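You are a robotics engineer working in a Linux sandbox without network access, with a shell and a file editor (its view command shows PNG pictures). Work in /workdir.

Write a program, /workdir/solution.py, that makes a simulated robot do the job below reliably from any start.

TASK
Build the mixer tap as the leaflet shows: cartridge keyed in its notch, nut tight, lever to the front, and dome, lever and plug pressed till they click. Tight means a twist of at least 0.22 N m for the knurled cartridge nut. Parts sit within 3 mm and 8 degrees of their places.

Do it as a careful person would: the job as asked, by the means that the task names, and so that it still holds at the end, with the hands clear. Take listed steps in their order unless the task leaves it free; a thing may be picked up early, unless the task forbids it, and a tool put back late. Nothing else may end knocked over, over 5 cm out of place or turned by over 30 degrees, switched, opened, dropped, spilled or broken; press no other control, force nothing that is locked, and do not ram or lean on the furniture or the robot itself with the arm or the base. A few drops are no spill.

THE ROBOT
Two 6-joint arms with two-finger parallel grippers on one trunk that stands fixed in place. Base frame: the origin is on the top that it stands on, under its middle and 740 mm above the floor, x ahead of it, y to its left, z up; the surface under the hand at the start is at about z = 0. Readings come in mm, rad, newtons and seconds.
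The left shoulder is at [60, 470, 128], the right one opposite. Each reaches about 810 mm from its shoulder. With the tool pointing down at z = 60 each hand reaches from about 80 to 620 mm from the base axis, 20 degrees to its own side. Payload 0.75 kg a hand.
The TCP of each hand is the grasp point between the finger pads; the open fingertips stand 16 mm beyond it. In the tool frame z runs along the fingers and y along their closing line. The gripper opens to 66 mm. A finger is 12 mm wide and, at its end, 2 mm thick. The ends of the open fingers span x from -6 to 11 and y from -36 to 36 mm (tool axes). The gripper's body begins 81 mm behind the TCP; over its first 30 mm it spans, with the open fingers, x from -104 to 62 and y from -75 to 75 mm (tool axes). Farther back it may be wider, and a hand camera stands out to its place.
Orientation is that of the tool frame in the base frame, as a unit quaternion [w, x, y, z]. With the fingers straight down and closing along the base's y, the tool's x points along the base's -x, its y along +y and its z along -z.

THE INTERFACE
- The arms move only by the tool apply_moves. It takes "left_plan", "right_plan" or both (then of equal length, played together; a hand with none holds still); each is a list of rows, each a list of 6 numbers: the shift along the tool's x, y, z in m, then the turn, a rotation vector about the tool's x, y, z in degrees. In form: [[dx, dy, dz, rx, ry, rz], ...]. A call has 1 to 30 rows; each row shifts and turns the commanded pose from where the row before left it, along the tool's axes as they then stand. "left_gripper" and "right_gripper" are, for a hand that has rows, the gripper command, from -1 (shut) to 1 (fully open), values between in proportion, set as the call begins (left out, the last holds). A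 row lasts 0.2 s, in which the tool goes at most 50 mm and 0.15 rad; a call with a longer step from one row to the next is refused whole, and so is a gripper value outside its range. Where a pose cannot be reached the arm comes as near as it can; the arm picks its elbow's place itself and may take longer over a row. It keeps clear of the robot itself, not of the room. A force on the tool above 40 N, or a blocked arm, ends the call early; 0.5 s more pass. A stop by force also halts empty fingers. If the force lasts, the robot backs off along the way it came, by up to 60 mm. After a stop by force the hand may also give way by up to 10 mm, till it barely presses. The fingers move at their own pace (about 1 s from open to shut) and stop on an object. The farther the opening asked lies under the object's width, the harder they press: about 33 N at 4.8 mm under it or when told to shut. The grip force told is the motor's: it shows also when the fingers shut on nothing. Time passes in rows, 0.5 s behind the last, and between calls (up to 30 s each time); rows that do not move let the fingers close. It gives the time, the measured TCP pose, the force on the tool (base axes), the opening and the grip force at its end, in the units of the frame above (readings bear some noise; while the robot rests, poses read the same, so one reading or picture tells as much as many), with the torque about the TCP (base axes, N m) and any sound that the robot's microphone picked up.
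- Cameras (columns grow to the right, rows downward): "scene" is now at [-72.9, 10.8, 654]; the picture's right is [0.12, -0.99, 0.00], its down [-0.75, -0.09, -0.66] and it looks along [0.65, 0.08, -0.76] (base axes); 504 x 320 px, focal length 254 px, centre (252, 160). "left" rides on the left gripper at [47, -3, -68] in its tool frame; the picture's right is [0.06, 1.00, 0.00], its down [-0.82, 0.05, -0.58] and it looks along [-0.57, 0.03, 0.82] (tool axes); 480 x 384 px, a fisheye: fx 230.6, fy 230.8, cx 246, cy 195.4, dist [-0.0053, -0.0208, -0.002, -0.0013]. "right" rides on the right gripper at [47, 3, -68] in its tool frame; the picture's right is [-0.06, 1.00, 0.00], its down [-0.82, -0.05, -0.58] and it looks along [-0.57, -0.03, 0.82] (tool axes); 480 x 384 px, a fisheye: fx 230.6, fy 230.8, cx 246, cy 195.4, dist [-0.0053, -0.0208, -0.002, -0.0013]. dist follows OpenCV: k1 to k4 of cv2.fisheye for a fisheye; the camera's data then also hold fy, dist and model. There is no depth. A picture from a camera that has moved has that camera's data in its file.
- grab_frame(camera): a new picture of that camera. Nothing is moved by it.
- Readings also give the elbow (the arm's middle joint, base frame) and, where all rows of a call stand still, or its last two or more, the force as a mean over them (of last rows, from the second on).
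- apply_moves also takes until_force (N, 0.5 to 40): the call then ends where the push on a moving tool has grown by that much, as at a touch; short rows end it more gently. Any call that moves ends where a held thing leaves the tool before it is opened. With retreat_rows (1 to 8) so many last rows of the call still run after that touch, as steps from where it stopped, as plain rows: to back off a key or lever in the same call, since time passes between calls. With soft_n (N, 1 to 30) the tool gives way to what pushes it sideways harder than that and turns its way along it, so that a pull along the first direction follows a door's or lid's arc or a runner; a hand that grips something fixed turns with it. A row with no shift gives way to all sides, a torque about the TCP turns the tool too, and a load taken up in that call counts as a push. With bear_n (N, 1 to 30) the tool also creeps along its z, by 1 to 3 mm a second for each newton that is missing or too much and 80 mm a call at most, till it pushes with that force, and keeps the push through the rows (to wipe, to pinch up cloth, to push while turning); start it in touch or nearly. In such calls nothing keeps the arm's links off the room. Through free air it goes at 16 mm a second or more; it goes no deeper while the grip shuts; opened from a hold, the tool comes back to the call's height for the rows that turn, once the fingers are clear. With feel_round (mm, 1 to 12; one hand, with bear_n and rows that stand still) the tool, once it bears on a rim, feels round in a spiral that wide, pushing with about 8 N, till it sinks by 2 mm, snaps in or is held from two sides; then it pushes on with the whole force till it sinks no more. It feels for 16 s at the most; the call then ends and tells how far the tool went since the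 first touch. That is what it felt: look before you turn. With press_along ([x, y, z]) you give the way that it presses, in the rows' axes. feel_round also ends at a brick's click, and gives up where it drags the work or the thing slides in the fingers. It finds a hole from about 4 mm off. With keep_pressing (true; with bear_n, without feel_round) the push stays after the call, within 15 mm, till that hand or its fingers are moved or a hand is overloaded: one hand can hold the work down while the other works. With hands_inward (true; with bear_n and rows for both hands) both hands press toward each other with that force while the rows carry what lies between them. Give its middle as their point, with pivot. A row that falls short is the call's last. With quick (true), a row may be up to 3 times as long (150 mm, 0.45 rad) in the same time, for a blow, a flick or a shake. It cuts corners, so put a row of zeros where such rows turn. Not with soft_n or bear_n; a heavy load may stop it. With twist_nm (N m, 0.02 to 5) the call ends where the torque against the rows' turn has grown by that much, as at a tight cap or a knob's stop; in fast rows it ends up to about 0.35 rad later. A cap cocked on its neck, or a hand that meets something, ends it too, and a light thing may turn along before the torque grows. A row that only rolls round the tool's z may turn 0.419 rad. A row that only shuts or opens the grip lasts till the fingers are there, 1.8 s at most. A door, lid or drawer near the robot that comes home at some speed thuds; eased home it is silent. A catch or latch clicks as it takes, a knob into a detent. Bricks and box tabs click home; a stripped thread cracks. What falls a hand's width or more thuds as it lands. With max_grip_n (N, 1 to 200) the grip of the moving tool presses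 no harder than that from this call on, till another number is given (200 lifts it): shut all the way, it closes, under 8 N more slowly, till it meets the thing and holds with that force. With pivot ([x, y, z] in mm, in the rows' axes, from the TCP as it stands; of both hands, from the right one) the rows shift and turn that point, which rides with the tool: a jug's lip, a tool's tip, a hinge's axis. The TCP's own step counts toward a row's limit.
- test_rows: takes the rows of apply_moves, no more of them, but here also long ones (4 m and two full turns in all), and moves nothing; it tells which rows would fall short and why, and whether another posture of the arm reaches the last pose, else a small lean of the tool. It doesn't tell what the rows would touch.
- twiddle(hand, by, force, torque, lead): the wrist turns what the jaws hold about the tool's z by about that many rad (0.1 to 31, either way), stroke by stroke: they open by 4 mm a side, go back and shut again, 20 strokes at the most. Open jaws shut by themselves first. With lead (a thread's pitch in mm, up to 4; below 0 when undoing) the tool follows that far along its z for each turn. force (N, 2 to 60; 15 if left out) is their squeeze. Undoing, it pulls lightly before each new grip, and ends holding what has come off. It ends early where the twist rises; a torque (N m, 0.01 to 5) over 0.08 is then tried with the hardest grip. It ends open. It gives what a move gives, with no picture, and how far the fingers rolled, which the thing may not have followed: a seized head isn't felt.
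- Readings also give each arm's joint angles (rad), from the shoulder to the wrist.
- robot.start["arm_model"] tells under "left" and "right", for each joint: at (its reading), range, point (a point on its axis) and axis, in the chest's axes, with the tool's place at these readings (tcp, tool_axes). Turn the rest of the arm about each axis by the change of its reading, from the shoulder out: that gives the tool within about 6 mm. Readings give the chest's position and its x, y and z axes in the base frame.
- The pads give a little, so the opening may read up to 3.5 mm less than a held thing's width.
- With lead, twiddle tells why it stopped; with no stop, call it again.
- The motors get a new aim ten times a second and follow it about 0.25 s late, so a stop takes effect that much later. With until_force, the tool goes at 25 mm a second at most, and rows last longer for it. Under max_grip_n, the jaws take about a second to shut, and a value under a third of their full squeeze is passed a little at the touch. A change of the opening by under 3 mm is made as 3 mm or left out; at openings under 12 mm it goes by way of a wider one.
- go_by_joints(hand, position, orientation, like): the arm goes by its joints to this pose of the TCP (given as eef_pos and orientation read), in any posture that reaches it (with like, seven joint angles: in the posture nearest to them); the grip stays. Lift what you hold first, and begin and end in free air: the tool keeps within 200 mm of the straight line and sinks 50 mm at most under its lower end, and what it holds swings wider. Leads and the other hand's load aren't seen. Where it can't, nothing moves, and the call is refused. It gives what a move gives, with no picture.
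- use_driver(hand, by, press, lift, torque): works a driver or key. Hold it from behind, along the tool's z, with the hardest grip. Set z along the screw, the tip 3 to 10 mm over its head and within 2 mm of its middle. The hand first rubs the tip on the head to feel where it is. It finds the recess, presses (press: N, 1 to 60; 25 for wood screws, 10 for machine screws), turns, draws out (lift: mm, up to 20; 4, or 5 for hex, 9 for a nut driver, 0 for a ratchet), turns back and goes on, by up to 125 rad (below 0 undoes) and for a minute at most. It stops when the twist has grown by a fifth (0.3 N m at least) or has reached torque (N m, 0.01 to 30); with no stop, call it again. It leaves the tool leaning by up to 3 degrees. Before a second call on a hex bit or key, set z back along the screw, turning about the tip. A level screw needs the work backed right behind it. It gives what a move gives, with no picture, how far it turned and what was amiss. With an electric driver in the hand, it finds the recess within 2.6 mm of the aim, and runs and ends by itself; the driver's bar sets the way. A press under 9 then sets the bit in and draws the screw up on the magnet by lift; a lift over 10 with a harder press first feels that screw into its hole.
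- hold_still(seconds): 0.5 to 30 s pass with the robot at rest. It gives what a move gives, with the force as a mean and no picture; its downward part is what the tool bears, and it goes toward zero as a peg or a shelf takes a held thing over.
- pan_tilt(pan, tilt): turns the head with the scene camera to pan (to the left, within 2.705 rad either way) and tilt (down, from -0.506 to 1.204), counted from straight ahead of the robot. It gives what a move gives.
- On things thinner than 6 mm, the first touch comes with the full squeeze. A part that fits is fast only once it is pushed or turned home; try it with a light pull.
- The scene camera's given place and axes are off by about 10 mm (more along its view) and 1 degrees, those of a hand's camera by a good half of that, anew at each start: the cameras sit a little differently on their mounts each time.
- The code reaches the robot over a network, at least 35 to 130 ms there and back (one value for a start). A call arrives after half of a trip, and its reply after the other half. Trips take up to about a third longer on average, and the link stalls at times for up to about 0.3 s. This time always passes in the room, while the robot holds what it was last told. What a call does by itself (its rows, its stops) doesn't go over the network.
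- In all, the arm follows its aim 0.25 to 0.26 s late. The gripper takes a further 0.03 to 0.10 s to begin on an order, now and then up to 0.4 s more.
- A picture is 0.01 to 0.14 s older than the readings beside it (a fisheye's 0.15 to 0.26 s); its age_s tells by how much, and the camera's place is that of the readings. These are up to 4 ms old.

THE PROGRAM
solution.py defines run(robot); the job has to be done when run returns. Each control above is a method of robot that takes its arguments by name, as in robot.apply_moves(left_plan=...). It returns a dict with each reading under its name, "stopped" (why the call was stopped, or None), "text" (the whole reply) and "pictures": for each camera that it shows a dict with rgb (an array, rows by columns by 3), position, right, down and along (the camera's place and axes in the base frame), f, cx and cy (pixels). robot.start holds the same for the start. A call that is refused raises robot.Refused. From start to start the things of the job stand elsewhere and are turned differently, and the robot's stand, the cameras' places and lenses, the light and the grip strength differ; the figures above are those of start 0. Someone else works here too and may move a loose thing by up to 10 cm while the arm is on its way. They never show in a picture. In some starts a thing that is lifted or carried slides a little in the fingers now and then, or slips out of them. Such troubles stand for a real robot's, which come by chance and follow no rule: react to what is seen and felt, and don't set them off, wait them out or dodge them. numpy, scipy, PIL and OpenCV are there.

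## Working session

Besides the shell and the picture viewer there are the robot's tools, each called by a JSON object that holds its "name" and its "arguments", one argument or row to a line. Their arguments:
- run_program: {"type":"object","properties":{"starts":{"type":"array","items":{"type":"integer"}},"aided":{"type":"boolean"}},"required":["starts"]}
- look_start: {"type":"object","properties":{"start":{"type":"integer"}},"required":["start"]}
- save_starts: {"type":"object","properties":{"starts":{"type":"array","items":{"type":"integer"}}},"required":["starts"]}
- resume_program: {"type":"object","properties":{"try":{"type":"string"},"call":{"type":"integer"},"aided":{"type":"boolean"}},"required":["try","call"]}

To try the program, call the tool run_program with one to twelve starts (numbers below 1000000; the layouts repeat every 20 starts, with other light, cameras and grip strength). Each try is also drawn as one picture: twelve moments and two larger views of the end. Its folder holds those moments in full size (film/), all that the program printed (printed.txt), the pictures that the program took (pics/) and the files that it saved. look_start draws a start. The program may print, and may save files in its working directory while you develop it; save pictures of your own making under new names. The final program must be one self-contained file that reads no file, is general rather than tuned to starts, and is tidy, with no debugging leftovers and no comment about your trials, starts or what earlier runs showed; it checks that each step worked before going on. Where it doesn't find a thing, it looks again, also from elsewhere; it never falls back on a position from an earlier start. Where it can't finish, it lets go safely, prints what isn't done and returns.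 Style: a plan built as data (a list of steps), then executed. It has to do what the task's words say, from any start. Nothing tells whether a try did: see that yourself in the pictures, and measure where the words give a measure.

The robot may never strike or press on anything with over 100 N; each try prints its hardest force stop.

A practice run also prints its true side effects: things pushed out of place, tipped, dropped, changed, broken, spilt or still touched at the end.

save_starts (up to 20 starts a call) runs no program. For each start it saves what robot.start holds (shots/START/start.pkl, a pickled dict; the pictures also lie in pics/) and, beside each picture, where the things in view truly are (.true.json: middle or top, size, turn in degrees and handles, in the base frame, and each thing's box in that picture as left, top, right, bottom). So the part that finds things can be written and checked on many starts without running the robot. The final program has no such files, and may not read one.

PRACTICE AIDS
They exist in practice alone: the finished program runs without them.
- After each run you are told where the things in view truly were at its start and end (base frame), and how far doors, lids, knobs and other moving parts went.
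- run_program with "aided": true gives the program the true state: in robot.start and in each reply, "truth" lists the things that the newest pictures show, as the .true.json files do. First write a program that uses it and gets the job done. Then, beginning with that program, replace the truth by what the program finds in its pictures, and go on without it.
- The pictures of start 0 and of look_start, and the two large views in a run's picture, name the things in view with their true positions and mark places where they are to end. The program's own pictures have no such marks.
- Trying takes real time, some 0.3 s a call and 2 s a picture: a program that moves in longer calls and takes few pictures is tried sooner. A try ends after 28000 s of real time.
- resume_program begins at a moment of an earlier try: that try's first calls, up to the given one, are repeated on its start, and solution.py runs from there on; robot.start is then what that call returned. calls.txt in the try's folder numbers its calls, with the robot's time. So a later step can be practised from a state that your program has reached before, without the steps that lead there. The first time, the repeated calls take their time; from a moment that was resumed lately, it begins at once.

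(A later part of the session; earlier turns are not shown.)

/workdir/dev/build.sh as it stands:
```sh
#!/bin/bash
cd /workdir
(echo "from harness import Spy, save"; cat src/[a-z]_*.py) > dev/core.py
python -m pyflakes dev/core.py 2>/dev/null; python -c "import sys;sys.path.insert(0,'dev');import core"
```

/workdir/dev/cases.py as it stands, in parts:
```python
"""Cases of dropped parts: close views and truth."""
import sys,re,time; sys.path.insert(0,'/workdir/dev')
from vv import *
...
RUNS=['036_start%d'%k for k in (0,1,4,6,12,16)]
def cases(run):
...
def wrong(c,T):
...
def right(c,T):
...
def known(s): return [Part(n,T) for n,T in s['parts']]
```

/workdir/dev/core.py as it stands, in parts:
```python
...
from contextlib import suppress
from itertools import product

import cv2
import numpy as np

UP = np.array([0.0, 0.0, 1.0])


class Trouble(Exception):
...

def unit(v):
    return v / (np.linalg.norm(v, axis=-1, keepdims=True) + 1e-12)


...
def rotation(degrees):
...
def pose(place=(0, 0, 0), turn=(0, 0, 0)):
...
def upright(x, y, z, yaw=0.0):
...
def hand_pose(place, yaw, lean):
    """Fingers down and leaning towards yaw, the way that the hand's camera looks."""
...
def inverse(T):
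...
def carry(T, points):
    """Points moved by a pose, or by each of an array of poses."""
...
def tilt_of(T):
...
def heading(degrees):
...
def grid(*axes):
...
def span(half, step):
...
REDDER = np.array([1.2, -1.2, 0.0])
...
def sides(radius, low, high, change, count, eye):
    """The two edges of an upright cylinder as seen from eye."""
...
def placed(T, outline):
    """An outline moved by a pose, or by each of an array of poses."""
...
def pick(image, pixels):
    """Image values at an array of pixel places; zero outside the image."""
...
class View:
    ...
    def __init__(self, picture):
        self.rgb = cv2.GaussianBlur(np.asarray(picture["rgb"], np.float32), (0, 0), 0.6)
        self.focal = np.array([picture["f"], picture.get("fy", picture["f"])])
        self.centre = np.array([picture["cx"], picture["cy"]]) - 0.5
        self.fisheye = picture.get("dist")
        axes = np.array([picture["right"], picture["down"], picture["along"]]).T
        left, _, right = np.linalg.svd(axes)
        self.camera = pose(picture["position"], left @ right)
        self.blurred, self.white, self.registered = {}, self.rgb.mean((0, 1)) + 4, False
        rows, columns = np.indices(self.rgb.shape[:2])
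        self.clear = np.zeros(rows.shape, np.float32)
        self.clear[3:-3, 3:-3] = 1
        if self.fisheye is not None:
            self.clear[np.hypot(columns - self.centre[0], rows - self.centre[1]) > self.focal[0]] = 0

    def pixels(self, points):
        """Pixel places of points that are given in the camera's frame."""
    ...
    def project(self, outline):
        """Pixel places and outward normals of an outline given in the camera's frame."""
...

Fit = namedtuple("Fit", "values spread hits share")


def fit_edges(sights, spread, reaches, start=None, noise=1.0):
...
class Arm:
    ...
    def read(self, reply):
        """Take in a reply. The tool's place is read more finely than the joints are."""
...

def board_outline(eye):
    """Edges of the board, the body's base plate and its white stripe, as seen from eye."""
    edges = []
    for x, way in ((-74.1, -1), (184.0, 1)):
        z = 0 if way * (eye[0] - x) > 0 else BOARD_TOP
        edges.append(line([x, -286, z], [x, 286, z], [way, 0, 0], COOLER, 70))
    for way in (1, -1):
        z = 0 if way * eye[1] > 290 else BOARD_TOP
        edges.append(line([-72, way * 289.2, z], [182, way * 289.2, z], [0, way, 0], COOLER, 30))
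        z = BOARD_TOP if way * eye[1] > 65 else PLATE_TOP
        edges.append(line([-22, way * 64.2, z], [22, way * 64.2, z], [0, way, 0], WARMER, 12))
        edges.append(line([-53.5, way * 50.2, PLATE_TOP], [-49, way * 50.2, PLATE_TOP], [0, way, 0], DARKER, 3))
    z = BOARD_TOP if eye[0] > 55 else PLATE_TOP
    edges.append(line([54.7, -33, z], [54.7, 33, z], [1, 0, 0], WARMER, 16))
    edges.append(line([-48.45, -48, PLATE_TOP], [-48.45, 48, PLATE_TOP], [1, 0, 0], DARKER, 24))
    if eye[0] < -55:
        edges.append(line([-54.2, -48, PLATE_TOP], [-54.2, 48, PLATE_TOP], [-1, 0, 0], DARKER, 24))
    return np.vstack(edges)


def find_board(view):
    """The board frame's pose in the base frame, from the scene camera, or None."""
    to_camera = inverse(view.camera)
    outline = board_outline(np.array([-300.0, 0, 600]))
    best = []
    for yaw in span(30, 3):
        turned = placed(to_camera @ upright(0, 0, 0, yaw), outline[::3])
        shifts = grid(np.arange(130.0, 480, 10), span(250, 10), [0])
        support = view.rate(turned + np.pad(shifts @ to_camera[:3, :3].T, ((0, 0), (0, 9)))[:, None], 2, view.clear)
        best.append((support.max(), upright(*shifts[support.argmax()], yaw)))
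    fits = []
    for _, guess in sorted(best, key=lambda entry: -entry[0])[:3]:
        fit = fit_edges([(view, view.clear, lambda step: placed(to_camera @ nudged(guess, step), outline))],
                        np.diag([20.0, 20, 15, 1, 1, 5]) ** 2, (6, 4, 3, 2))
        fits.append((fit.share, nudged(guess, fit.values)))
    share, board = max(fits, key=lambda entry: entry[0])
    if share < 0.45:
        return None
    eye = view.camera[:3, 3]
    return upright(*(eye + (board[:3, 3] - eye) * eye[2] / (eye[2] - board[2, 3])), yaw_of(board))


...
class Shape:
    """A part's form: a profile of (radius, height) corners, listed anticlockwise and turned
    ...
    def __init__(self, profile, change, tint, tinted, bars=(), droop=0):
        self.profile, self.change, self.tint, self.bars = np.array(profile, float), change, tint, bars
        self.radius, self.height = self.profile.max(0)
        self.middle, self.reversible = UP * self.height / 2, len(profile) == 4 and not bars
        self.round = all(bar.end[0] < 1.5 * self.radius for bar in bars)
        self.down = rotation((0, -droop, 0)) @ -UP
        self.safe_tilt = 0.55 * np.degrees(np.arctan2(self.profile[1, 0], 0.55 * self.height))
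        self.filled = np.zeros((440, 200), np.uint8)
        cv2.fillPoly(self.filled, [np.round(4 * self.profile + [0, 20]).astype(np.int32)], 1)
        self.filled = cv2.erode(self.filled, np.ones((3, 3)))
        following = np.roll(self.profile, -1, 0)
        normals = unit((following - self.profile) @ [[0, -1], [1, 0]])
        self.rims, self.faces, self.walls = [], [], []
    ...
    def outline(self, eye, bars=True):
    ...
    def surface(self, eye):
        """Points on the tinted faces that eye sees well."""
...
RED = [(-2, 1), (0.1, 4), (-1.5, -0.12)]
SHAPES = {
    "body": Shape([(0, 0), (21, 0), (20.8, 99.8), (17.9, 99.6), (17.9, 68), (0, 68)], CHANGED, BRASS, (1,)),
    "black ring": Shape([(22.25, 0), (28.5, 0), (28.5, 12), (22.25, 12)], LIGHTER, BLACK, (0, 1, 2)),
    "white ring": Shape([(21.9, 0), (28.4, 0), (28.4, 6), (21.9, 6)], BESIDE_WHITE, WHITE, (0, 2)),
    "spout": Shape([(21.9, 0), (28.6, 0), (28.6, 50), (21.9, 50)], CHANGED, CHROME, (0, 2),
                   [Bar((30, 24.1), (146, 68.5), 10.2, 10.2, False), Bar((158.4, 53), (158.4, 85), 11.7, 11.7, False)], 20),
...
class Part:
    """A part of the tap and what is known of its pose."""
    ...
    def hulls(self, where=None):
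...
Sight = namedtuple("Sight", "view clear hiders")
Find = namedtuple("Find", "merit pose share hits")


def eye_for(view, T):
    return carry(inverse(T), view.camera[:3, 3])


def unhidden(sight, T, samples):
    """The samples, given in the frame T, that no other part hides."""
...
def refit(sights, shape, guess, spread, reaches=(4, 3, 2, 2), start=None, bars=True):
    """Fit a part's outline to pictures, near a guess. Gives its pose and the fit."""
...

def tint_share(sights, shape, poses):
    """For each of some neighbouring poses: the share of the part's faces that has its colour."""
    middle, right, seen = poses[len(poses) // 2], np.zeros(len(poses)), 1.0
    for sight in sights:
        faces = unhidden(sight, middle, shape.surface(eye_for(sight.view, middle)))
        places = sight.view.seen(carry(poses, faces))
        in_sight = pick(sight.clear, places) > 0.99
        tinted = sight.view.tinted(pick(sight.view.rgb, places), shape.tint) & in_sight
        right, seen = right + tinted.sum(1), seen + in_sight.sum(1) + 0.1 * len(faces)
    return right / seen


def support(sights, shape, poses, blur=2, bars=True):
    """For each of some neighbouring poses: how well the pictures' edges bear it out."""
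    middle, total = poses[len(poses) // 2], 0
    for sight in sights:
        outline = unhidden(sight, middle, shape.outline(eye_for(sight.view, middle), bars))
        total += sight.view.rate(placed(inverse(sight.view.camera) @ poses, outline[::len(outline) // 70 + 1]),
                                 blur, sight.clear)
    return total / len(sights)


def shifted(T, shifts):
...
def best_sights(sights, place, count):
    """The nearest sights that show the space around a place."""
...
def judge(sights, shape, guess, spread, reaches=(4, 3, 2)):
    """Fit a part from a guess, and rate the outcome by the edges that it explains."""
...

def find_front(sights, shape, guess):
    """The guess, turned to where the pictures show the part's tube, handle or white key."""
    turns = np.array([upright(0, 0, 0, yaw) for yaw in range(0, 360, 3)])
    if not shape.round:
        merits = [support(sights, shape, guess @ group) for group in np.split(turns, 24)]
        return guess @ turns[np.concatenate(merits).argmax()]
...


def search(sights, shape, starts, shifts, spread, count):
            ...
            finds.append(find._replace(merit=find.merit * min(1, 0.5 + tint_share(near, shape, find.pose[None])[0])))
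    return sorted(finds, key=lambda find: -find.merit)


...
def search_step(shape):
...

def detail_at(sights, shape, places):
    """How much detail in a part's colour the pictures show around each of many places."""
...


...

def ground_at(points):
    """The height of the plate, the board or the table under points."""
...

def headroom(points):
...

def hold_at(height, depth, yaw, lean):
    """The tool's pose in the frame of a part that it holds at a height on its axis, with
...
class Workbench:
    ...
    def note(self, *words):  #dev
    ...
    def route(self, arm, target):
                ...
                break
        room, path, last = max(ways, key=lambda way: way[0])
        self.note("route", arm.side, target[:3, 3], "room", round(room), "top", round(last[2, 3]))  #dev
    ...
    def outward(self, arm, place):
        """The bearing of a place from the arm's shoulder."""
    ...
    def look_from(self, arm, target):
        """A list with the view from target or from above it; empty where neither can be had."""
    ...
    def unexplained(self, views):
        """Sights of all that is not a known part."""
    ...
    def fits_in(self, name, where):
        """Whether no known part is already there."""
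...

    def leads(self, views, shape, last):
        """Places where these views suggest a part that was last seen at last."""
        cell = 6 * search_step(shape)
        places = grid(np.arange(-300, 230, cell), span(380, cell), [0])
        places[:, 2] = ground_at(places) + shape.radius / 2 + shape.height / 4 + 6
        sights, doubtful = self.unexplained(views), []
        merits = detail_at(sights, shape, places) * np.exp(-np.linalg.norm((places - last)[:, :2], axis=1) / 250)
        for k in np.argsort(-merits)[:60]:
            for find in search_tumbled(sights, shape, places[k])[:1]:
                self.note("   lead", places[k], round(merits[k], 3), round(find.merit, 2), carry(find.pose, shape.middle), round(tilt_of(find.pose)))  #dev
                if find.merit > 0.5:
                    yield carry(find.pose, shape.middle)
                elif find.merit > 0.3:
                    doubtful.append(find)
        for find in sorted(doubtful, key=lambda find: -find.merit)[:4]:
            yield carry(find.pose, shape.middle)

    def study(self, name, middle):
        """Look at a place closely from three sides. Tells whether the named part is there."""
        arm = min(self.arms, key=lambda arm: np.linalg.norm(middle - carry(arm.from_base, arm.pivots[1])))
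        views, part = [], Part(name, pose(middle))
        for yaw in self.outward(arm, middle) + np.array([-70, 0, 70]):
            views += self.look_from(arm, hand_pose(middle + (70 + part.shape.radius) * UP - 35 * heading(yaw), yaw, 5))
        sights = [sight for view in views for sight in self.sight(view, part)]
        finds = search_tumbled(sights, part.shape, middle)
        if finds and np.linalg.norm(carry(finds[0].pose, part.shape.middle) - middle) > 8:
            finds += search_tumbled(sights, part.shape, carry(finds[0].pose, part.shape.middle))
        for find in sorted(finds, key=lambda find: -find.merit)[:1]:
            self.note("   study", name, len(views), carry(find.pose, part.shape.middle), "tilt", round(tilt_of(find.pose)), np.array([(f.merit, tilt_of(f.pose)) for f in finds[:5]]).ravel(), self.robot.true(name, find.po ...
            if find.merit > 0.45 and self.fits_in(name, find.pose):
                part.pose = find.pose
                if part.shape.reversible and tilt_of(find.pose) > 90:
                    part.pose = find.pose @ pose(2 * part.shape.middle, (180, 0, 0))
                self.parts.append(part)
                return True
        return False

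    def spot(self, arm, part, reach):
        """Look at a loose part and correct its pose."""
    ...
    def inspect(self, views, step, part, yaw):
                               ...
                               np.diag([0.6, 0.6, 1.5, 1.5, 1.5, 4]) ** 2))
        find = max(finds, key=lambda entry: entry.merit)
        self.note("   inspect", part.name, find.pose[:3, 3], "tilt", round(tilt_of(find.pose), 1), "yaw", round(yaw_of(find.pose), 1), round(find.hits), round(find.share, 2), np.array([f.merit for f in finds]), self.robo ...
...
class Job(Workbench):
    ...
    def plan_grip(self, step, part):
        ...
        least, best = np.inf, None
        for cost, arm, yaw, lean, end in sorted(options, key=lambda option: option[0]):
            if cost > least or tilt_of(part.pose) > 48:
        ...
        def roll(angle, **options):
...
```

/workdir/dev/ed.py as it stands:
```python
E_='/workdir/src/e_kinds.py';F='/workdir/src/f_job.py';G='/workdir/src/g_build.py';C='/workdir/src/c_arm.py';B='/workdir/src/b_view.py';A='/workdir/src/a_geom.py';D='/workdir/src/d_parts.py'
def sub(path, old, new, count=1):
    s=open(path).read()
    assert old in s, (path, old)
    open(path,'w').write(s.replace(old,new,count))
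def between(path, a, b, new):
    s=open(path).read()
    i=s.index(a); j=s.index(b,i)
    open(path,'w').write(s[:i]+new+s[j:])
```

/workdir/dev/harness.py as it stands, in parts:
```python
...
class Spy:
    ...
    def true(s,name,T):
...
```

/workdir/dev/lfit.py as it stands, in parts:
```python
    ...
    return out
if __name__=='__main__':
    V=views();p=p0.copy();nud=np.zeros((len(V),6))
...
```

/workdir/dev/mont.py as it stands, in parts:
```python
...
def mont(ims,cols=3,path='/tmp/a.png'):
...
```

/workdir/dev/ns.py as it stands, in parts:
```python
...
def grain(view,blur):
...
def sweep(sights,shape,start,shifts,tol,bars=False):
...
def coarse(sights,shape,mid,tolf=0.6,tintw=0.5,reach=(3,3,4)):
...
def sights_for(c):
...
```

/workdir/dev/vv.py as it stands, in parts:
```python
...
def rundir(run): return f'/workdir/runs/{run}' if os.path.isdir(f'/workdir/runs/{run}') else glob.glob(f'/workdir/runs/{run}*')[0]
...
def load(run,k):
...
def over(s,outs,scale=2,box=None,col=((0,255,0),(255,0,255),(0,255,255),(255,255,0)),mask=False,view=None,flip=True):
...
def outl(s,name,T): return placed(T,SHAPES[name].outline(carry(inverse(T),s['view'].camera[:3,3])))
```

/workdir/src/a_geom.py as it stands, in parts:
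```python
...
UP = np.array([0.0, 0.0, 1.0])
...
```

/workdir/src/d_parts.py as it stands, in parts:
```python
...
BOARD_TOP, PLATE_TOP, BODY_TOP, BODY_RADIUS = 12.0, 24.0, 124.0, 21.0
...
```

View /tmp/a.png

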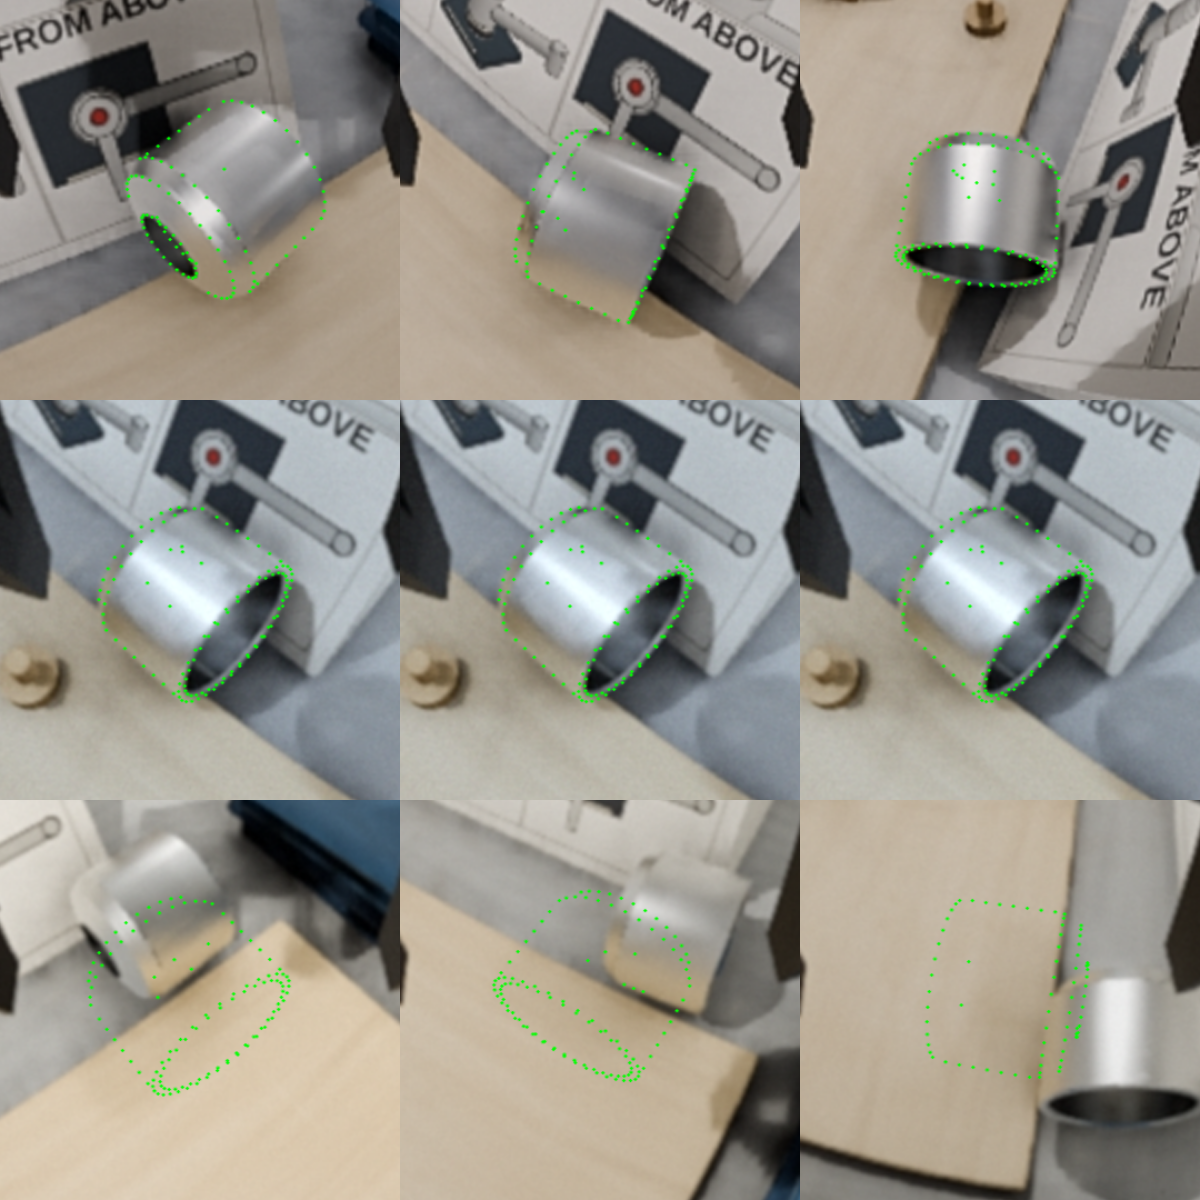

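```bash
cd /workdir; cat >> dev/ns.py <<'E'
RNG=np.random.default_rng(0)
JIT=RNG.normal(size=(120,6));JIT[0]=0
TURNS={}
def sweep2(sights,shape,start,poses,tol,bars=False):
    total,weights=0,0
    for sight in sights:
        view=sight.view;eye=eye_for(view,start);tc=inverse(view.camera)
        o=unhidden(sight,start,shape.outline(eye,bars));o=o[::len(o)//50+1]
        x,y=view.project(placed(tc@start,o))[1].T
        places=view.pixels(carry(tc@poses,o[:,:3]).astype(np.float32))
        blur=2**(round(2*np.log2(max(tol*view.focal[0]/np.linalg.norm(eye),1)))/2)
        w=pick(sight.clear,places)
        total+=((pick(grain(view,blur),places)*np.stack([x*x-y*y,2*x*y],-1)).sum(-1)*w).sum(1)
        weights+=w.sum(1)+0.2*len(o)+1
    return total/weights
def climb(sights,shape,guess,scales=(0.6,0.45,0.3)):
    step=search_step(shape)
    for sc in scales:
        if (id(shape),sc) not in TURNS:
            steps=JIT*sc*np.r_[[step]*3,12,12,0]
            TURNS[id(shape),sc]=steps,np.array([pose(shape.middle)@pose(s[:3],s[3:])@pose(-shape.middle) for s in steps])
        steps,T=TURNS[id(shape),sc]
        m=sweep2(sights,shape,guess,guess@T,0.8*sc*step)
        s=steps[np.argsort(-m)[:5]].mean(0)
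        guess=guess@pose(shape.middle)@pose(s[:3],s[3:])@pose(-shape.middle)
    return m.max(),guess
def bar_outline(shape,eye):
    return shape.outline(eye)[len(shape.outline(eye,False)):]
def front(sights,shape,guess):
    if shape.round: return find_front(sights,shape,guess)
    flips=[guess]+([guess@pose(2*shape.middle,(180,0,0))] if len(shape.profile)==4 else [])
    best=[]
    for g in flips:
        for yaw in range(0,360,12):
            start=g@upright(0,0,0,yaw);poses=start@np.array([upright(0,0,0,d) for d in span(6,1.5)])
            if headroom(carry(start,shape.hulls[-1]))<-25: continue
            m=sweep2(sights,shape,start,poses,2.0,True);best.append((m.max(),poses[m.argmax()]))
    return max(best,key=lambda e:e[0])[1] if best else guess
def finish2(sights,shape,guess):
    spread=np.diag([3.0,3,3,7,7,7])**2
    if shape.bars: guess=front(sights,shape,refit(sights,shape,guess,spread,(5,4,3,2),bars=False)[0])
    return judge(sights,shape,guess,spread,(5,4,3,2))
def distinct(shape,entries,n,gap):
    out=[];hub=[[0,0,0],[0,0,shape.height],[0,0,2*shape.radius]]
    for e in entries:
        if len(out)<n and all(np.abs(carry(e[-1]-o[-1],hub)).max()>gap for o in out): out.append(e)
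    return out
def full(si,sh,mids,n1=24,n2=6,tintw=1.0):
    co=sorted([e for m in mids for e in coarse(si,sh,m,tintw=tintw)],key=lambda e:-e[0])
    cl=distinct(sh,sorted([climb(si,sh,e[3]) for e in co[:n1]],key=lambda e:-e[0]),n2,search_step(sh))
    return [finish2(si,sh,e[1]) for e in cl],cl
STALE=[('036_start6',n) for n in('black ring','white ring','cartridge','dome','lever','spout')]+[('036_start4','plug')]
E
cat > dev/ev1.py <<'E'
import sys; sys.path.insert(0,'/workdir/dev')
from ns import *
from multiprocessing import Pool
cv2.setNumThreads(1)
def work(r):
    tour,cs=cases(r);res=[]
    for c in cs:
        if (r,c['name']) in STALE or len(sys.argv)>1 and c['name'] not in sys.argv: continue
        sh=SHAPES[c['name']];si=sights_for(c);t0=time.time()
        mids=[c['mid']]
        if c['name']=='lever' and c['tilt']>30: mids=[c['centre']+37*h for h in heading(np.arange(0,360,45))]
        fs,cl=full(si,sh,mids);t2=time.time()
        ok=[right(c,f.pose) for f in fs]
        good=max([f for f,o in zip(fs,ok) if o],key=lambda f:f.merit,default=None);bad=max([f for f,o in zip(fs,ok) if not o],key=lambda f:f.merit,default=fs[0])
        print(c['name'].ljust(10),r[9:].ljust(2),str(c['tilt']).ljust(3),'first',ok.index(True) if any(ok) else None,'good',good and round(good.merit,2),'bad',round(bad.merit,2),np.round(wrong(c,bad.pose)),'climb',np.round([e[0] for e in cl[:3]],2),round(t2-t0,1),'' if good and good.merit>=bad.merit else '<<<',flush=True)
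        res.append(((r,c['k']),good and good.pose))
    return res
if __name__=='__main__':
    with Pool(2) as p: R=dict(sum(p.map(work,RUNS,1),[]))
    if len(sys.argv)==1: pickle.dump(R,open('/workdir/dev/true036.pkl','wb'))
E
OMP_NUM_THREADS=1 python dev/ev1.py | sort
```

```text
black ring 0  0   first 0 good 0.54 bad 0.3 [ 2. 24.] climb [0.49 0.49 0.45] 0.7 
black ring 1  16  first 0 good 0.5 bad 0.38 [5. 1.] climb [0.59 0.56 0.54] 0.7 
black ring 12 164 first 0 good 0.5 bad 0.5 [1. 0.] climb [0.53 0.51 0.5 ] 0.8 
black ring 16 4   first 0 good 0.56 bad 0.32 [4. 6.] climb [0.53 0.52 0.48] 0.7 
black ring 4  16  first None good None bad 0.31 [26.  6.] climb [0.54 0.5  0.49] 0.7 <<<
cartridge  1  90  first 0 good 0.57 bad 0.37 [29.  1.] climb [0.57 0.43 0.4 ] 1.3 
cartridge  12 90  first 0 good 0.66 bad 0.31 [23. 69.] climb [0.56 0.46 0.43] 1.3 
cartridge  16 0   first 1 good 0.67 bad 0.6 [ 28. 180.] climb [0.59 0.59 0.51] 1.4 
cartridge  4  90  first 0 good 0.6 bad 0.33 [28. 65.] climb [0.56 0.36 0.35] 1.3 
dome       0  0   first 0 good 0.67 bad 0.35 [  8. 180.] climb [0.55 0.48 0.38] 1.0 
dome       1  93  first None good None bad 0.38 [17. 12.] climb [0.46 0.45 0.44] 0.4 <<<
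dome       12 87  first 0 good 0.57 bad 0.28 [ 6. 30.] climb [0.44 0.28 0.26] 1.0 
dome       16 0   first 0 good 0.73 bad 0.37 [  4. 179.] climb [0.54 0.43 0.38] 1.1 
dome       4  0   first 0 good 0.72 bad 0.38 [  5. 178.] climb [0.55 0.5  0.41] 1.0 
lever      0  0   first 0 good 0.59 bad 0.45 [ 12. 178.] climb [0.41 0.33 0.33] 1.8 
lever      1  93  first 0 good 0.59 bad 0.48 [70.  6.] climb [0.36 0.34 0.25] 5.6 
lever      12 25  first 0 good 0.67 bad 0.52 [ 41. 131.] climb [0.47 0.44 0.37] 1.7 
lever      16 0   first 0 good 0.67 bad 0.54 [ 16. 179.] climb [0.44 0.38 0.36] 1.8 
lever      4  22  first 0 good 0.66 bad 0.57 [ 38. 136.] climb [0.46 0.44 0.4 ] 1.7 
nut        0  50  first 0 good 0.69 bad 0.37 [ 1. 81.] climb [0.7  0.55 0.46] 1.0 
nut        1  180 first 0 good 0.59 bad 0.36 [ 12. 160.] climb [0.68 0.68 0.59] 1.1 
nut        12 0   first 0 good 0.67 bad 0.66 [1. 1.] climb [0.78 0.62 0.61] 1.0 
nut        16 0   first 0 good 0.64 bad 0.24 [  5. 133.] climb [0.73 0.58 0.58] 1.1 
nut        4  177 first 0 good 0.61 bad 0.42 [ 14. 165.] climb [0.67 0.54 0.51] 1.0 
nut        6  180 first 0 good 0.54 bad 0.33 [ 12. 158.] climb [0.7  0.63 0.57] 1.1 
plug       12 180 first 3 good 0.51 bad 0.58 [  3. 172.] climb [0.58 0.57 0.54] 0.9 <<<
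plug       16 65  first 3 good 0.64 bad 0.47 [ 2. 38.] climb [0.48 0.44 0.44] 0.8 
plug       6  180 first 0 good 0.53 bad 0.55 [  2. 166.] climb [0.53 0.52 0.52] 0.9 <<<
spout      0  20  first 0 good 0.67 bad 0.67 [0. 0.] climb [0.65 0.57 0.51] 2.6 
spout      1  90  first 0 good 0.6 bad 0.33 [9. 2.] climb [0.54 0.33 0.33] 2.3 
spout      12 90  first 0 good 0.61 bad 0.24 [42. 47.] climb [0.5  0.47 0.26] 2.5 
spout      16 90  first 0 good 0.62 bad 0.23 [83. 16.] climb [0.48 0.48 0.3 ] 2.3 
spout      4  90  first 0 good 0.58 bad 0.26 [63. 36.] climb [0.54 0.53 0.28] 2.4 
white ring 1  2   first None good None bad 0.3 [23. 81.] climb [0.44 0.42 0.42] 0.7 <<<
white ring 12 4   first 0 good 0.59 bad 0.39 [ 5. 13.] climb [0.65 0.63 0.62] 0.7 
white ring 12 9   first None good None bad 0.34 [17. 49.] climb [0.44 0.43 0.43] 0.7 <<<
white ring 16 38  first 0 good 0.63 bad 0.37 [4. 8.] climb [0.62 0.53 0.5 ] 0.7 
white ring 4  15  first 0 good 0.6 bad 0.6 [1. 1.] climb [0.73 0.67 0.64] 0.7 
```

```bash
cd /workdir; cat > /tmp/s.py <<'E'
import sys; sys.path.insert(0,'/workdir/dev')
from ns import *
ims=[]
for r,n in (('036_start12','plug'),('036_start6','plug'),('036_start16','plug')):
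    c=[c for c in cases(r)[1] if c['name']==n][0];sh=SHAPES[n];si=sights_for(c)
    fs,_=full(si,sh,[c['mid']]);fs.sort(key=lambda f:-f.merit)
    good=[f for f in fs if right(c,f.pose)][0];bad=[f for f in fs if not right(c,f.pose)][0]
    print([(round(f.merit,2),round(f.hits),round(tilt_of(f.pose)),round(headroom(carry(f.pose,sh.hulls[0])),1)) for f in fs])
    for f in (good,bad):
        for s in c['S']: ims.append(cv2.resize(over(s,[outl(s,n,f.pose)],6,box=(c['centre'],22)),(230,230)))
mont(ims,6)
E
python /tmp/s.py
```

```text
[(np.float64(0.58), 121, 8, np.float64(-4.4)), (np.float64(0.55), 107, 11, np.float64(-5.0)), (np.float64(0.53), 101, 12, np.float64(-4.7)), (np.float64(0.51), 113, 175, np.float64(-1.5)), (np.float64(0.51), 113, 173, np.float64(-1.6)), (np.float64(0.5), 95, 20, np.float64(-5.4))]
[(np.float64(0.55), 110, 14, np.float64(-3.5)), (np.float64(0.53), 109, 14, np.float64(-4.7)), (np.float64(0.53), 120, 176, np.float64(-0.5)), (np.float64(0.52), 103, 13, np.float64(-4.5)), (np.float64(0.52), 120, 174, np.float64(-0.6)), (np.float64(0.44), 82, 16, np.float64(-4.7))]
[(np.float64(0.64), 128, 67, np.float64(0.5)), (np.float64(0.47), 89, 27, np.float64(-2.0)), (np.float64(0.45), 86, 6, np.float64(-1.2)), (np.float64(0.45), 85, 16, np.float64(-1.2)), (np.float64(0.43), 81, 29, np.float64(-2.2)), (np.float64(0.42), 78, 12, np.float64(-1.5))]
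```

View /tmp/a.png

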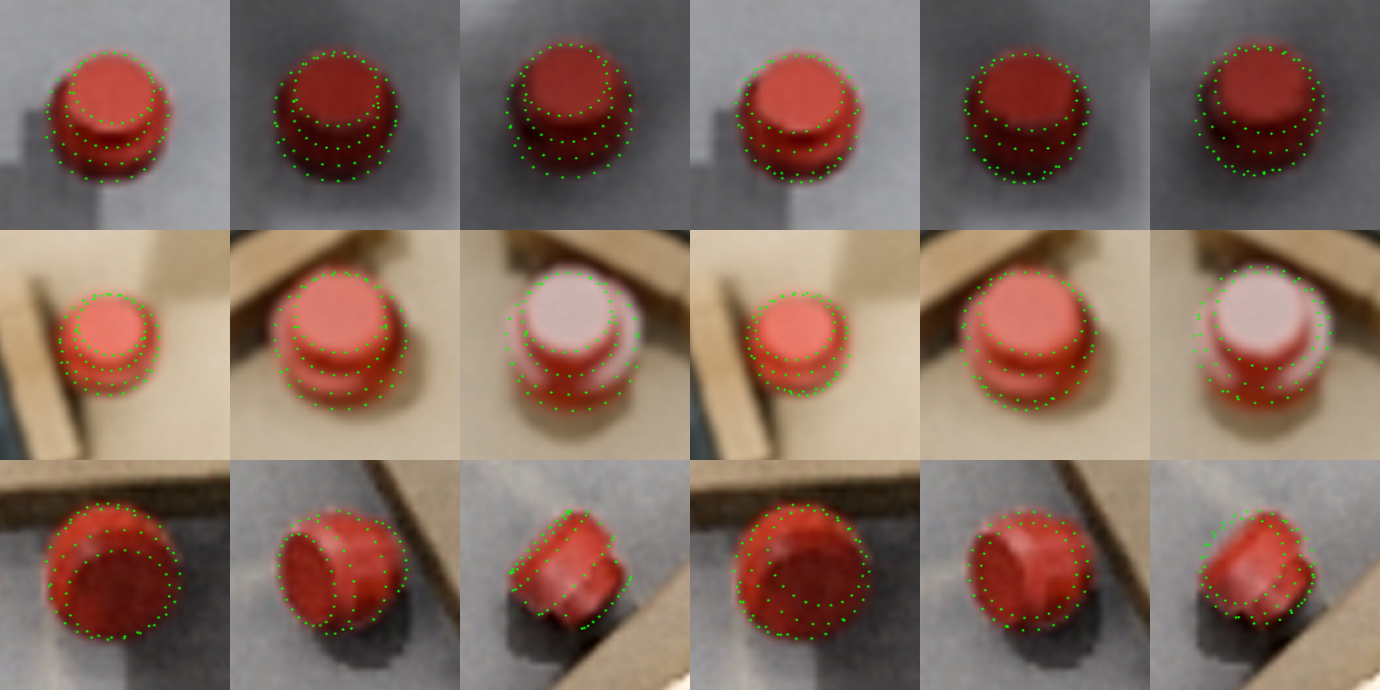

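```bash
cd /workdir; cat > /tmp/s.py <<'E'
import sys; sys.path.insert(0,'/workdir/dev')
from ns import *
R=pickle.load(open('dev/true036.pkl','rb'))
D=[]
for r in ('036_start12','036_start6','036_start16'):
    c=[c for c in cases(r)[1] if c['name']=='plug'][0]
    T=R[r,c['k']]
    if c['tilt']==180: T=pose(c['centre'],(180,0,0))@pose(-SHAPES['plug'].middle)
    D.append((sights_for(c),T))
# upright views from normal runs
for run in ('032_start0','032_start6','032_start11'):
    for k in re.findall(r'look (\d+) (?:spot|hold) plug',open(rundir(run)+'/log.txt').read())[:5]:
        s=load(run,int(k));T=[T for n,T in s['parts'] if n=='plug'][0]
        D.append(([Sight(s['view'],s['view'].clear,[])],T))
def mk(p): return Shape([(0,0),(p[0],0),(p[1],p[2]),(p[3],p[2]),(p[3],p[4]),(p[5],p[6]),(0,p[6])],-REDDER,RED,(0,1,3,5))
def score(p):
    sh=mk(p);return np.array([judge(si,sh,T,np.diag([1.,1,.6,2,2,2])**2).merit for si,T in D])
W=np.r_[4,4,4,np.ones(len(D)-3)];W=W/W.sum()
p=np.array([5.8,6.2,6.7,8.85,12.5,7,14.6]);best=score(p)@W;print(score(p))
for st in (0.5,0.3,0.15):
    for _ in range(2):
        for i in range(7):
            for d in (st,-st):
                q=p.copy();q[i]+=d;v=score(q)@W
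                if v>best: p,best=q,v;break
    print(p,best)
print(score(p))
E
python /tmp/s.py
```

```text
[0.51 0.53 0.65 0.77 0.68 0.74 0.64 0.64 0.67 0.6  0.54 0.5  0.54 0.68 0.69 0.66 0.67 0.68]
[ 5.8   6.7   6.2   8.85 12.5   7.   14.6 ] 0.6235981599885081
[ 5.8   6.7   6.2   8.85 12.5   7.   14.6 ] 0.6235981599885081
[ 5.8   6.7   6.05  8.85 12.35  7.   14.6 ] 0.6284352991688974
[0.51 0.55 0.67 0.78 0.7  0.77 0.68 0.69 0.72 0.6  0.54 0.49 0.56 0.7  0.7  0.67 0.72 0.73]
```

```bash
cd /workdir; sed -i '/^W=np/,$d' /tmp/s.py; cat >> /tmp/s.py <<'E'
for p in ([5.8,6.7,6.05,8.85,12.35,7,14.6],[6.3,6.3,6.05,8.85,12.35,7,14.6],[6.6,6.6,6.05,8.85,12.35,7,14.6],[6.9,6.9,6.05,8.85,12.35,7,14.6],[6.6,6.6,6.5,8.85,12.35,7,14.6],[6.6,6.6,5.5,8.85,12,7,14],[6.6,6.6,6,8.85,12,7,14],[6.6,6.6,6,8.7,12,7,14.3]):
    s=score(np.array(p));print(p,s[:3],s[3:].mean().round(3))
E
python /tmp/s.py
```

```text
[5.8, 6.7, 6.05, 8.85, 12.35, 7, 14.6] [0.51 0.55 0.67] 0.671
[6.3, 6.3, 6.05, 8.85, 12.35, 7, 14.6] [0.53 0.57 0.66] 0.625
[6.6, 6.6, 6.05, 8.85, 12.35, 7, 14.6] [0.53 0.56 0.64] 0.591
[6.9, 6.9, 6.05, 8.85, 12.35, 7, 14.6] [0.5  0.52 0.63] 0.569
[6.6, 6.6, 6.5, 8.85, 12.35, 7, 14.6] [0.52 0.55 0.63] 0.588
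[6.6, 6.6, 5.5, 8.85, 12, 7, 14] [0.54 0.55 0.67] 0.636
[6.6, 6.6, 6, 8.85, 12, 7, 14] [0.54 0.56 0.66] 0.622
[6.6, 6.6, 6, 8.7, 12, 7, 14.3] [0.53 0.54 0.64] 0.584
```

```bash
cd /workdir; python - <<'E'
import sys; sys.path.insert(0,'dev')
from ed import *
# grain in View
sub(B,"self.blurred, self.white, self.registered = {}, self.rgb.mean((0, 1)) + 4, False","self.blurred, self.grains = {}, {}\n        self.white, self.registered = self.rgb.mean((0, 1)) + 4, False")
sub(B,"\n\nFit = namedtuple",'''
    def grain(self, blur):
        """For each pixel, a vector at twice the angle across the edges within blur pixels.
        It is 1 long at a clear edge and cancels out in clutter."""
        blur = 2 ** (round(2 * np.log2(max(blur, 1))) / 2)
        if blur not in self.grains:
            doubled = ((cv2.Sobel(self.rgb, -1, 1, 0) + 1j * cv2.Sobel(self.rgb, -1, 0, 1)) ** 2).sum(-1)
            doubled *= self.clear / (np.abs(doubled) + 40 ** 2)
            field = blur * cv2.GaussianBlur(np.dstack([doubled.real, doubled.imag]), (0, 0), blur)
            self.grains[blur] = field / np.maximum(np.linalg.norm(field, axis=-1, keepdims=True), 1)
        return self.grains[blur]


Fit = namedtuple''')
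# ground moves to the board section
between(F,"def ground_at(points):","def hold_at(","")
sub(D,"\n\ndef board_outline(eye):",'''

def ground_at(points, margin=1):
    """The height of the plate, the board or the table under points."""
    x, y, _ = points.T
    return np.select([np.maximum(abs(x) - 55, abs(y) - 65) < margin, np.maximum(abs(x - 55) - 130, abs(y) - 290) < margin],
                     [PLATE_TOP, BOARD_TOP], 0)


def headroom(points, margin=1):
    return (points[:, 2] - ground_at(points, margin)).min()


def board_outline(eye):''')
sub(E_,"""        self.middle, self.reversible = UP * self.height / 2, len(profile) == 4 and not bars
""","""        self.middle, self.pace = UP * self.height / 2, max(self.radius, self.height / 2, 15) / 6
        self.flips = [np.eye(4), pose(2 * self.middle, (180, 0, 0))][:1 + (len(profile) == 4)]
""")
between(E_,"def tint_share(","def support(",'''def tint_share(sights, shape, poses):
    """For each of some neighbouring poses: the share of the part's faces that has its colour."""
    middle, right, seen = poses[len(poses) // 2], np.full(len(poses), 1.0), 2.0
    for sight in sights:
        faces = unhidden(sight, middle, shape.surface(eye_for(sight.view, middle)))
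        places = sight.view.seen(carry(poses, faces))
        in_sight = pick(sight.clear, places) > 0.99
        tinted = sight.view.tinted(pick(sight.view.rgb, places), shape.tint) & in_sight
        right, seen = right + tinted.sum(1), seen + in_sight.sum(1) + 0.1 * len(faces)
    return right / seen


''')
between(E_,"def find_front(","def detail_at(",'''def sweep(sights, shape, start, poses, slack, bars=False):
    """For each of many poses near start: how well edges within slack (mm) run along its outline."""
    total, weights = np.zeros(len(poses)), 1.0
    for sight in sights:
        view, eye = sight.view, eye_for(sight.view, start)
        outline = unhidden(sight, start, shape.outline(eye, bars))
        outline, to_camera = outline[::len(outline) // 50 + 1], inverse(view.camera)
        x, y = view.project(placed(to_camera @ start, outline))[1].T
        places = view.pixels(carry(to_camera @ poses, outline[:, :3]).astype(np.float32))
        grain, in_sight = pick(view.grain(slack * view.focal[0] / np.linalg.norm(eye)), places), pick(sight.clear, places)
        total += ((grain[..., 0] * (x * x - y * y) + grain[..., 1] * 2 * x * y) * in_sight).sum(1)
        weights += in_sight.sum(1) + 0.2 * len(outline)
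    return total / weights


def climb(sights, shape, guess):
    """A better guess close by, and its merit."""
    for scale, steps, poses in JITTERS:
        jitters = pose(shape.middle) @ (poses + shifted(np.zeros((4, 4)), (shape.pace - 1) * steps[:, :3])) @ pose(-shape.middle)
        merits = sweep(sights, shape, guess, guess @ jitters, 0.8 * scale * shape.pace)
        step = steps[np.argsort(-merits)[:5]].mean(0)
        guess = guess @ pose(shape.middle + shape.pace * step[:3], step[3:]) @ pose(-shape.middle)
    return merits.max(), guess


def find_bar(sights, shape, guess):
    """The guess, turned to where the pictures show the part's tube or handle."""
    turns, options = np.array([upright(0, 0, 0, yaw) for yaw in span(6, 1.5)]), [(-1, guess)]
    for flip, yaw in product(shape.flips, range(0, 360, 12)):
        start = guess @ flip @ upright(0, 0, 0, yaw)
        if headroom(carry(start, shape.hulls[-1])) > -35:
            merits = sweep(sights, shape, start, start @ turns, 2, bars=True)
            options.append((merits.max(), start @ turns[merits.argmax()]))
    return max(options, key=first)[1]


def find_key(sights, shape, guess):
    """The guess, turned to where the pictures show the cartridge's white key."""
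    turns = np.array([upright(0, 0, 0, yaw) for yaw in range(0, 360, 3)])
    keys, contrast = carry(turns, grid([18.5, 20], [-2, 0, 2], [24, 31, 38])), 0
    for view, clear, _ in sights:
        places = view.seen(carry(guess, keys))
        in_sight = shape.in_sight(keys.reshape(-1, 3), eye_for(view, guess), bars=False).reshape(len(turns), -1)
        white = (pick(view.rgb, places) / view.white * [1.25, 1.15, 1]).min(-1)
        beside = np.maximum(np.roll(white, 7, 0), np.roll(white, -7, 0))
        contrast += (np.clip(white - beside, -0.1, 0.4) * in_sight * pick(clear, places)).sum(1)
    return guess @ turns[np.argmax(sum(np.roll(contrast, by) for by in (-1, 0, 1)))]


def search(sights, shape, starts, shifts, count):
    """Up to count parts of this shape at some shift from one of the start poses, the likeliest first."""
    def near(where, number):
        return best_sights(sights, carry(where, shape.middle), number)

    guesses, finds = [], []
    for start in starts:
        poses = shifted(start, shifts)
        merits = sweep(near(start, 3), shape, start, poses, 0.6 * shape.pace)
        top = np.argsort(-merits)[:12]
        merits = merits[top] * (1 + tint_share(near(start, 3), shape, poses[top]))
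        guesses.append((merits.max(), poses[top[merits.argmax()]]))
    guesses = [climb(near(guess, 4), shape, guess) for _, guess in sorted(guesses, key=first)[-4 * count:]]
    hub, spread = [[0, 0, 0], [0, 0, shape.height], [0, 0, 2 * shape.radius]], np.diag([3.0, 3, 3, 7, 7, 7]) ** 2
    for _, guess in sorted(guesses, key=first, reverse=True):
        close = near(guess, 5)
        if close and len(finds) < count and all(np.abs(carry(find.pose - guess, hub)).max() > shape.pace for find in finds):
            if shape.bars:
                guess = refit(close, shape, guess, spread, (5, 4, 3, 2), bars=False)[0]
                guess = (find_key if shape.round else find_bar)(close, shape, guess)
            find = judge(close, shape, guess, spread, (5, 4, 3, 2))
            afloat = np.interp(headroom(carry(find.pose, shape.hulls[0]), -3), [-10, -2], [0.3, 1])
            tinted = min(0.5 + tint_share(close, shape, find.pose[None])[0], 1)
            finds.append(find._replace(merit=find.merit * afloat * tinted))
    return sorted(finds, key=first, reverse=True)


def search_upright(sights, shape, tiles):
    return search(sights, shape, [pose(tile) for tile in tiles], grid(span(32, 4), span(32, 4), [0]), 5)


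def search_tumbled(sights, shape, middle, count):
    """Parts of this shape, turned any way, whose hub's middle lies near a place."""
    turns = [rotation(tilt * axis) for tilt in np.arange(0, 181 / len(shape.flips), 22.5)
             for axis in heading(np.linspace(0, 360, 1 + int(15.5 * np.sin(np.radians(tilt))), endpoint=False))]
    return search(sights, shape, [pose(middle, turn) @ pose(-shape.middle) for turn in turns],
                  shape.pace * grid(span(3, 1), span(3, 1), span(4, 1)), count)


''')
sub(E_,'''Find = namedtuple("Find", "merit pose share hits")
''','''Find = namedtuple("Find", "merit pose share hits")
JITTERS = [(scale, steps, np.array([pose(step[:3], step[3:]) for step in steps])) for scale in (0.6, 0.45, 0.3)
           for steps in [np.random.default_rng(0).normal(0, scale, (120, 6)) * [1, 1, 1, 12, 12, 0]]]
''')
sub(A,"def unit(v):","first = itemgetter(0)\n\n\ndef unit(v):")
sub(A,"from itertools import product\n","from itertools import product\nfrom operator import itemgetter\n")
E
grep -n "first\b" src/*.py | cut -c1-150
```

```text
src/a_geom.py:24:first = itemgetter(0)
src/c_arm.py:153:        for first in range(0, len(rows), 30):
src/c_arm.py:154:            batch = [[float(v) for v in row] for row in rows[first:first + 30]]
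src/c_arm.py:162:            self.command = ends[first + len(batch) - 1]
src/e_kinds.py:44:            self.hulls += [np.vstack([first + section, second + section]) for first, second in zip(ends, ends[1:])]
src/e_kinds.py:160:    first = guess if start is None else nudged(guess, start)
src/e_kinds.py:163:        outline = unhidden(sight, first, shape.outline(eye_for(sight.view, first), bars))
src/e_kinds.py:257:    return max(options, key=first)[1]
src/e_kinds.py:274:    """Up to count parts of this shape at some shift from one of the start poses, the likeliest first."""
src/e_kinds.py:285:    guesses = [climb(near(guess, 4), shape, guess) for _, guess in sorted(guesses, key=first)[-4 * count:]]
src/e_kinds.py:287:    for _, guess in sorted(guesses, key=first, reverse=True):
src/e_kinds.py:297:    return sorted(finds, key=first, reverse=True)
src/f_job.py:127:            first, last = lifted(start, height), lifted(target, height)
src/f_job.py:128:            rise = arm.line_to(first) if first[2, 3] > start[2, 3] + 3 else []
src/g_build.py:7:# part may be turned on the tap; way: the height of its underside where it first fits
src/g_build.py:56:        """After a mishap, find the parts for these steps. The first one, last seen at last,
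src/g_build.py:412:        """Carry out the first of these steps, trying again after a mishap."""
```

```bash
cd /workdir; python - <<'E'
import sys,re; sys.path.insert(0,'dev')
from ed import *
sub(A,"first = itemgetter(0)\n\n\ndef unit(v):","def unit(v):")
sub(A,"UP = np.array([0.0, 0.0, 1.0])\n","UP = np.array([0.0, 0.0, 1.0])\nBY_SCORE = itemgetter(0)\n")
for p in (D,E_,F,G):
    s=open(p).read()
    s=s.replace("key=first","key=BY_SCORE").replace("key=lambda option: option[0]","key=BY_SCORE").replace("key=lambda entry: entry[0])","key=BY_SCORE)").replace("key=lambda way: way[0]","key=BY_SCORE").replace("key=lambda entry: entry.merit","key=BY_SCORE")
    s=s.replace("key=lambda entry: -entry[0])","key=BY_SCORE, reverse=True)").replace("key=lambda find: -find.merit)","key=BY_SCORE, reverse=True)")
    open(p,'w').write(s)
between(E_,"JITTERS = [","\n\ndef eye_for","JITTERS = np.random.default_rng(0).normal(size=(120, 6)) * [1, 1, 1, 12, 12, 0]\n")
between(E_,"def climb(","def find_bar(",'''def climb(sights, shape, guess):
    """A better guess close by, after its merit."""
    def moved(step):
        return pose(shape.middle + shape.pace * step[:3], step[3:])

    for scale in (0.6, 0.45, 0.3):
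        poses = guess @ np.array([moved(step) for step in scale * JITTERS]) @ pose(-shape.middle)
        merits = sweep(sights, shape, guess, poses, 0.8 * scale * shape.pace)
        guess = guess @ moved(scale * JITTERS[np.argsort(-merits)[:5]].mean(0)) @ pose(-shape.middle)
    return merits.max(), guess


''')
between(F,"    def leads(","    def spot(",'''    def leads(self, views, shape, last):
        """Places where these views suggest a part that was last seen at last."""
        places = grid(np.arange(-310, 225, 6 * shape.pace), span(400, 6 * shape.pace), [0])
        places[:, 2] = ground_at(places) + shape.radius / 2 + shape.height / 4 + 6
        sights, doubtful = self.unexplained(views), []
        merits = detail_at(sights, shape, places) * np.exp(-np.linalg.norm((places - last)[:, :2], axis=1) / 250)
        for k in np.argsort(-merits)[:80]:
            for find in search_tumbled(sights, shape, places[k], 2)[:1]:
                self.note("   lead", places[k], round(merits[k], 3), round(find.merit, 2), carry(find.pose, shape.middle), round(tilt_of(find.pose)))  #dev
                if find.merit > 0.5:
                    yield carry(find.pose, shape.middle)
                elif find.merit > 0.3:
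                    doubtful.append(find)
        for find in sorted(doubtful, key=BY_SCORE, reverse=True)[:4]:
            yield carry(find.pose, shape.middle)

    def study(self, name, middle):
        """Look at a place closely from three sides. Tells whether the named part is there."""
        arm = min(self.arms, key=lambda arm: np.linalg.norm(middle - carry(arm.from_base, arm.pivots[1])))
        views, part = [], Part(name, pose(middle))
        for yaw in self.outward(arm, middle) + np.array([-65, 0, 65, 35, -35, -100, 100]):
            if len(views) < 3:
                views += self.look_from(arm, hand_pose(middle, yaw, 12) @ pose((26, 0, -73 - part.shape.radius)))
        sights = [sight for view in views for sight in self.sight(view, part)]
        finds = search_tumbled(sights, part.shape, middle, 6)
        if finds and np.linalg.norm(carry(finds[0].pose, part.shape.middle) - middle) > 8:
            finds += search_tumbled(sights, part.shape, carry(finds[0].pose, part.shape.middle), 6)
        for find in sorted(finds, key=BY_SCORE, reverse=True)[:1]:
            self.note("   study", name, len(views), carry(find.pose, part.shape.middle), "tilt", round(tilt_of(find.pose)), np.array([(f.merit, tilt_of(f.pose)) for f in finds[:5]]).ravel(), self.robot.true(name, find.pose))  #dev
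            if find.merit > 0.42 and self.fits_in(name, find.pose):
                part.pose = find.pose if part.shape.bars else min(find.pose @ np.array(part.shape.flips), key=tilt_of)
                self.parts.append(part)
                return True
        return False

''')
E
bash dev/build.sh
cat > dev/ev1.py <<'E'
import sys; sys.path.insert(0,'/workdir/dev')
from cases import *
from multiprocessing import Pool
cv2.setNumThreads(1)
STALE=[('036_start6',n) for n in('black ring','white ring','cartridge','dome','lever','spout')]+[('036_start4','plug')]
R=pickle.load(open('/workdir/dev/true036.pkl','rb'))
def others(cs,c): return [Part(o['name'],R[o['run'],o['k']]) for o in cs if o is not c and R.get((o['run'],o['k'])) is not None]
def work(r):
    tour,cs=cases(r);res=[]
    for c in cs:
        if (r,c['name']) in STALE or len(sys.argv)>1 and c['name'] not in sys.argv: continue
        sh=SHAPES[c['name']];t0=time.time()
        si=[Sight(s['view'],s['view'].clear,[p for p in known(s) if p.name=='body']+[p for p in others(cs,c) if np.linalg.norm(p.middle()-c['mid'])<120]) for s in c['S']]
        T=R.get((r,c['k']));mid=c['mid'] if T is None else carry(T,sh.middle)+np.random.default_rng(c['k']).uniform(-8,8,3)
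        fs=search_tumbled(si,sh,mid,6);t2=time.time()
        ok=[right(c,f.pose) for f in fs]
        good=max([f for f,o in zip(fs,ok) if o],key=lambda f:f.merit,default=None);bad=max([f for f,o in zip(fs,ok) if not o],key=lambda f:f.merit,default=fs[0])
        print(c['name'].ljust(10),r[9:].ljust(2),str(c['tilt']).ljust(3),'good',good and round(good.merit,2),'bad',round(bad.merit,2),np.round(wrong(c,bad.pose)),round(t2-t0,1),'' if good and good.merit>=bad.merit else '<<<',flush=True)
        res.append(((r,c['k']),good.pose if good else T))
    return res
if __name__=='__main__':
    with Pool(2) as p: R=dict(sum(p.map(work,RUNS,1),[]))
    if len(sys.argv)==1: pickle.dump(R,open('/workdir/dev/true036.pkl','wb'))
E
OMP_NUM_THREADS=1 python dev/ev1.py | sort
```

```text
multiprocessing.pool.RemoteTraceback: 
"""
Traceback (most recent call last):
  File "/workdir/dev/ev1.py", line 16, in work
    ok=[right(c,f.pose) for f in fs]
        ~~~~~^^^^^^^^^^
  File "/workdir/dev/cases.py", line 26, in right
    e,dt=wrong(c,T);return e<(6 if c['name'] in('spout','lever') else 3.5) and dt<12
         ~~~~~^^^^^
  File "/workdir/dev/cases.py", line 23, in wrong
    if SHAPES[c['name']].reversible: dt=min(dt,abs(180-tilt_of(T)-c['tilt']))
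       ^^^^^^^^^^^^^^^^^^^^^^^^^^^^
AttributeError: 'Shape' object has no attribute 'reversible'
"""

The above exception was the direct cause of the following exception:

Traceback (most recent call last):
  File "/workdir/dev/ev1.py", line 22, in <module>
    with Pool(2) as p: R=dict(sum(p.map(work,RUNS,1),[]))
                                  ~~~~~^^^^^^^^^^^^^
AttributeError: 'Shape' object has no attribute 'reversible'
```

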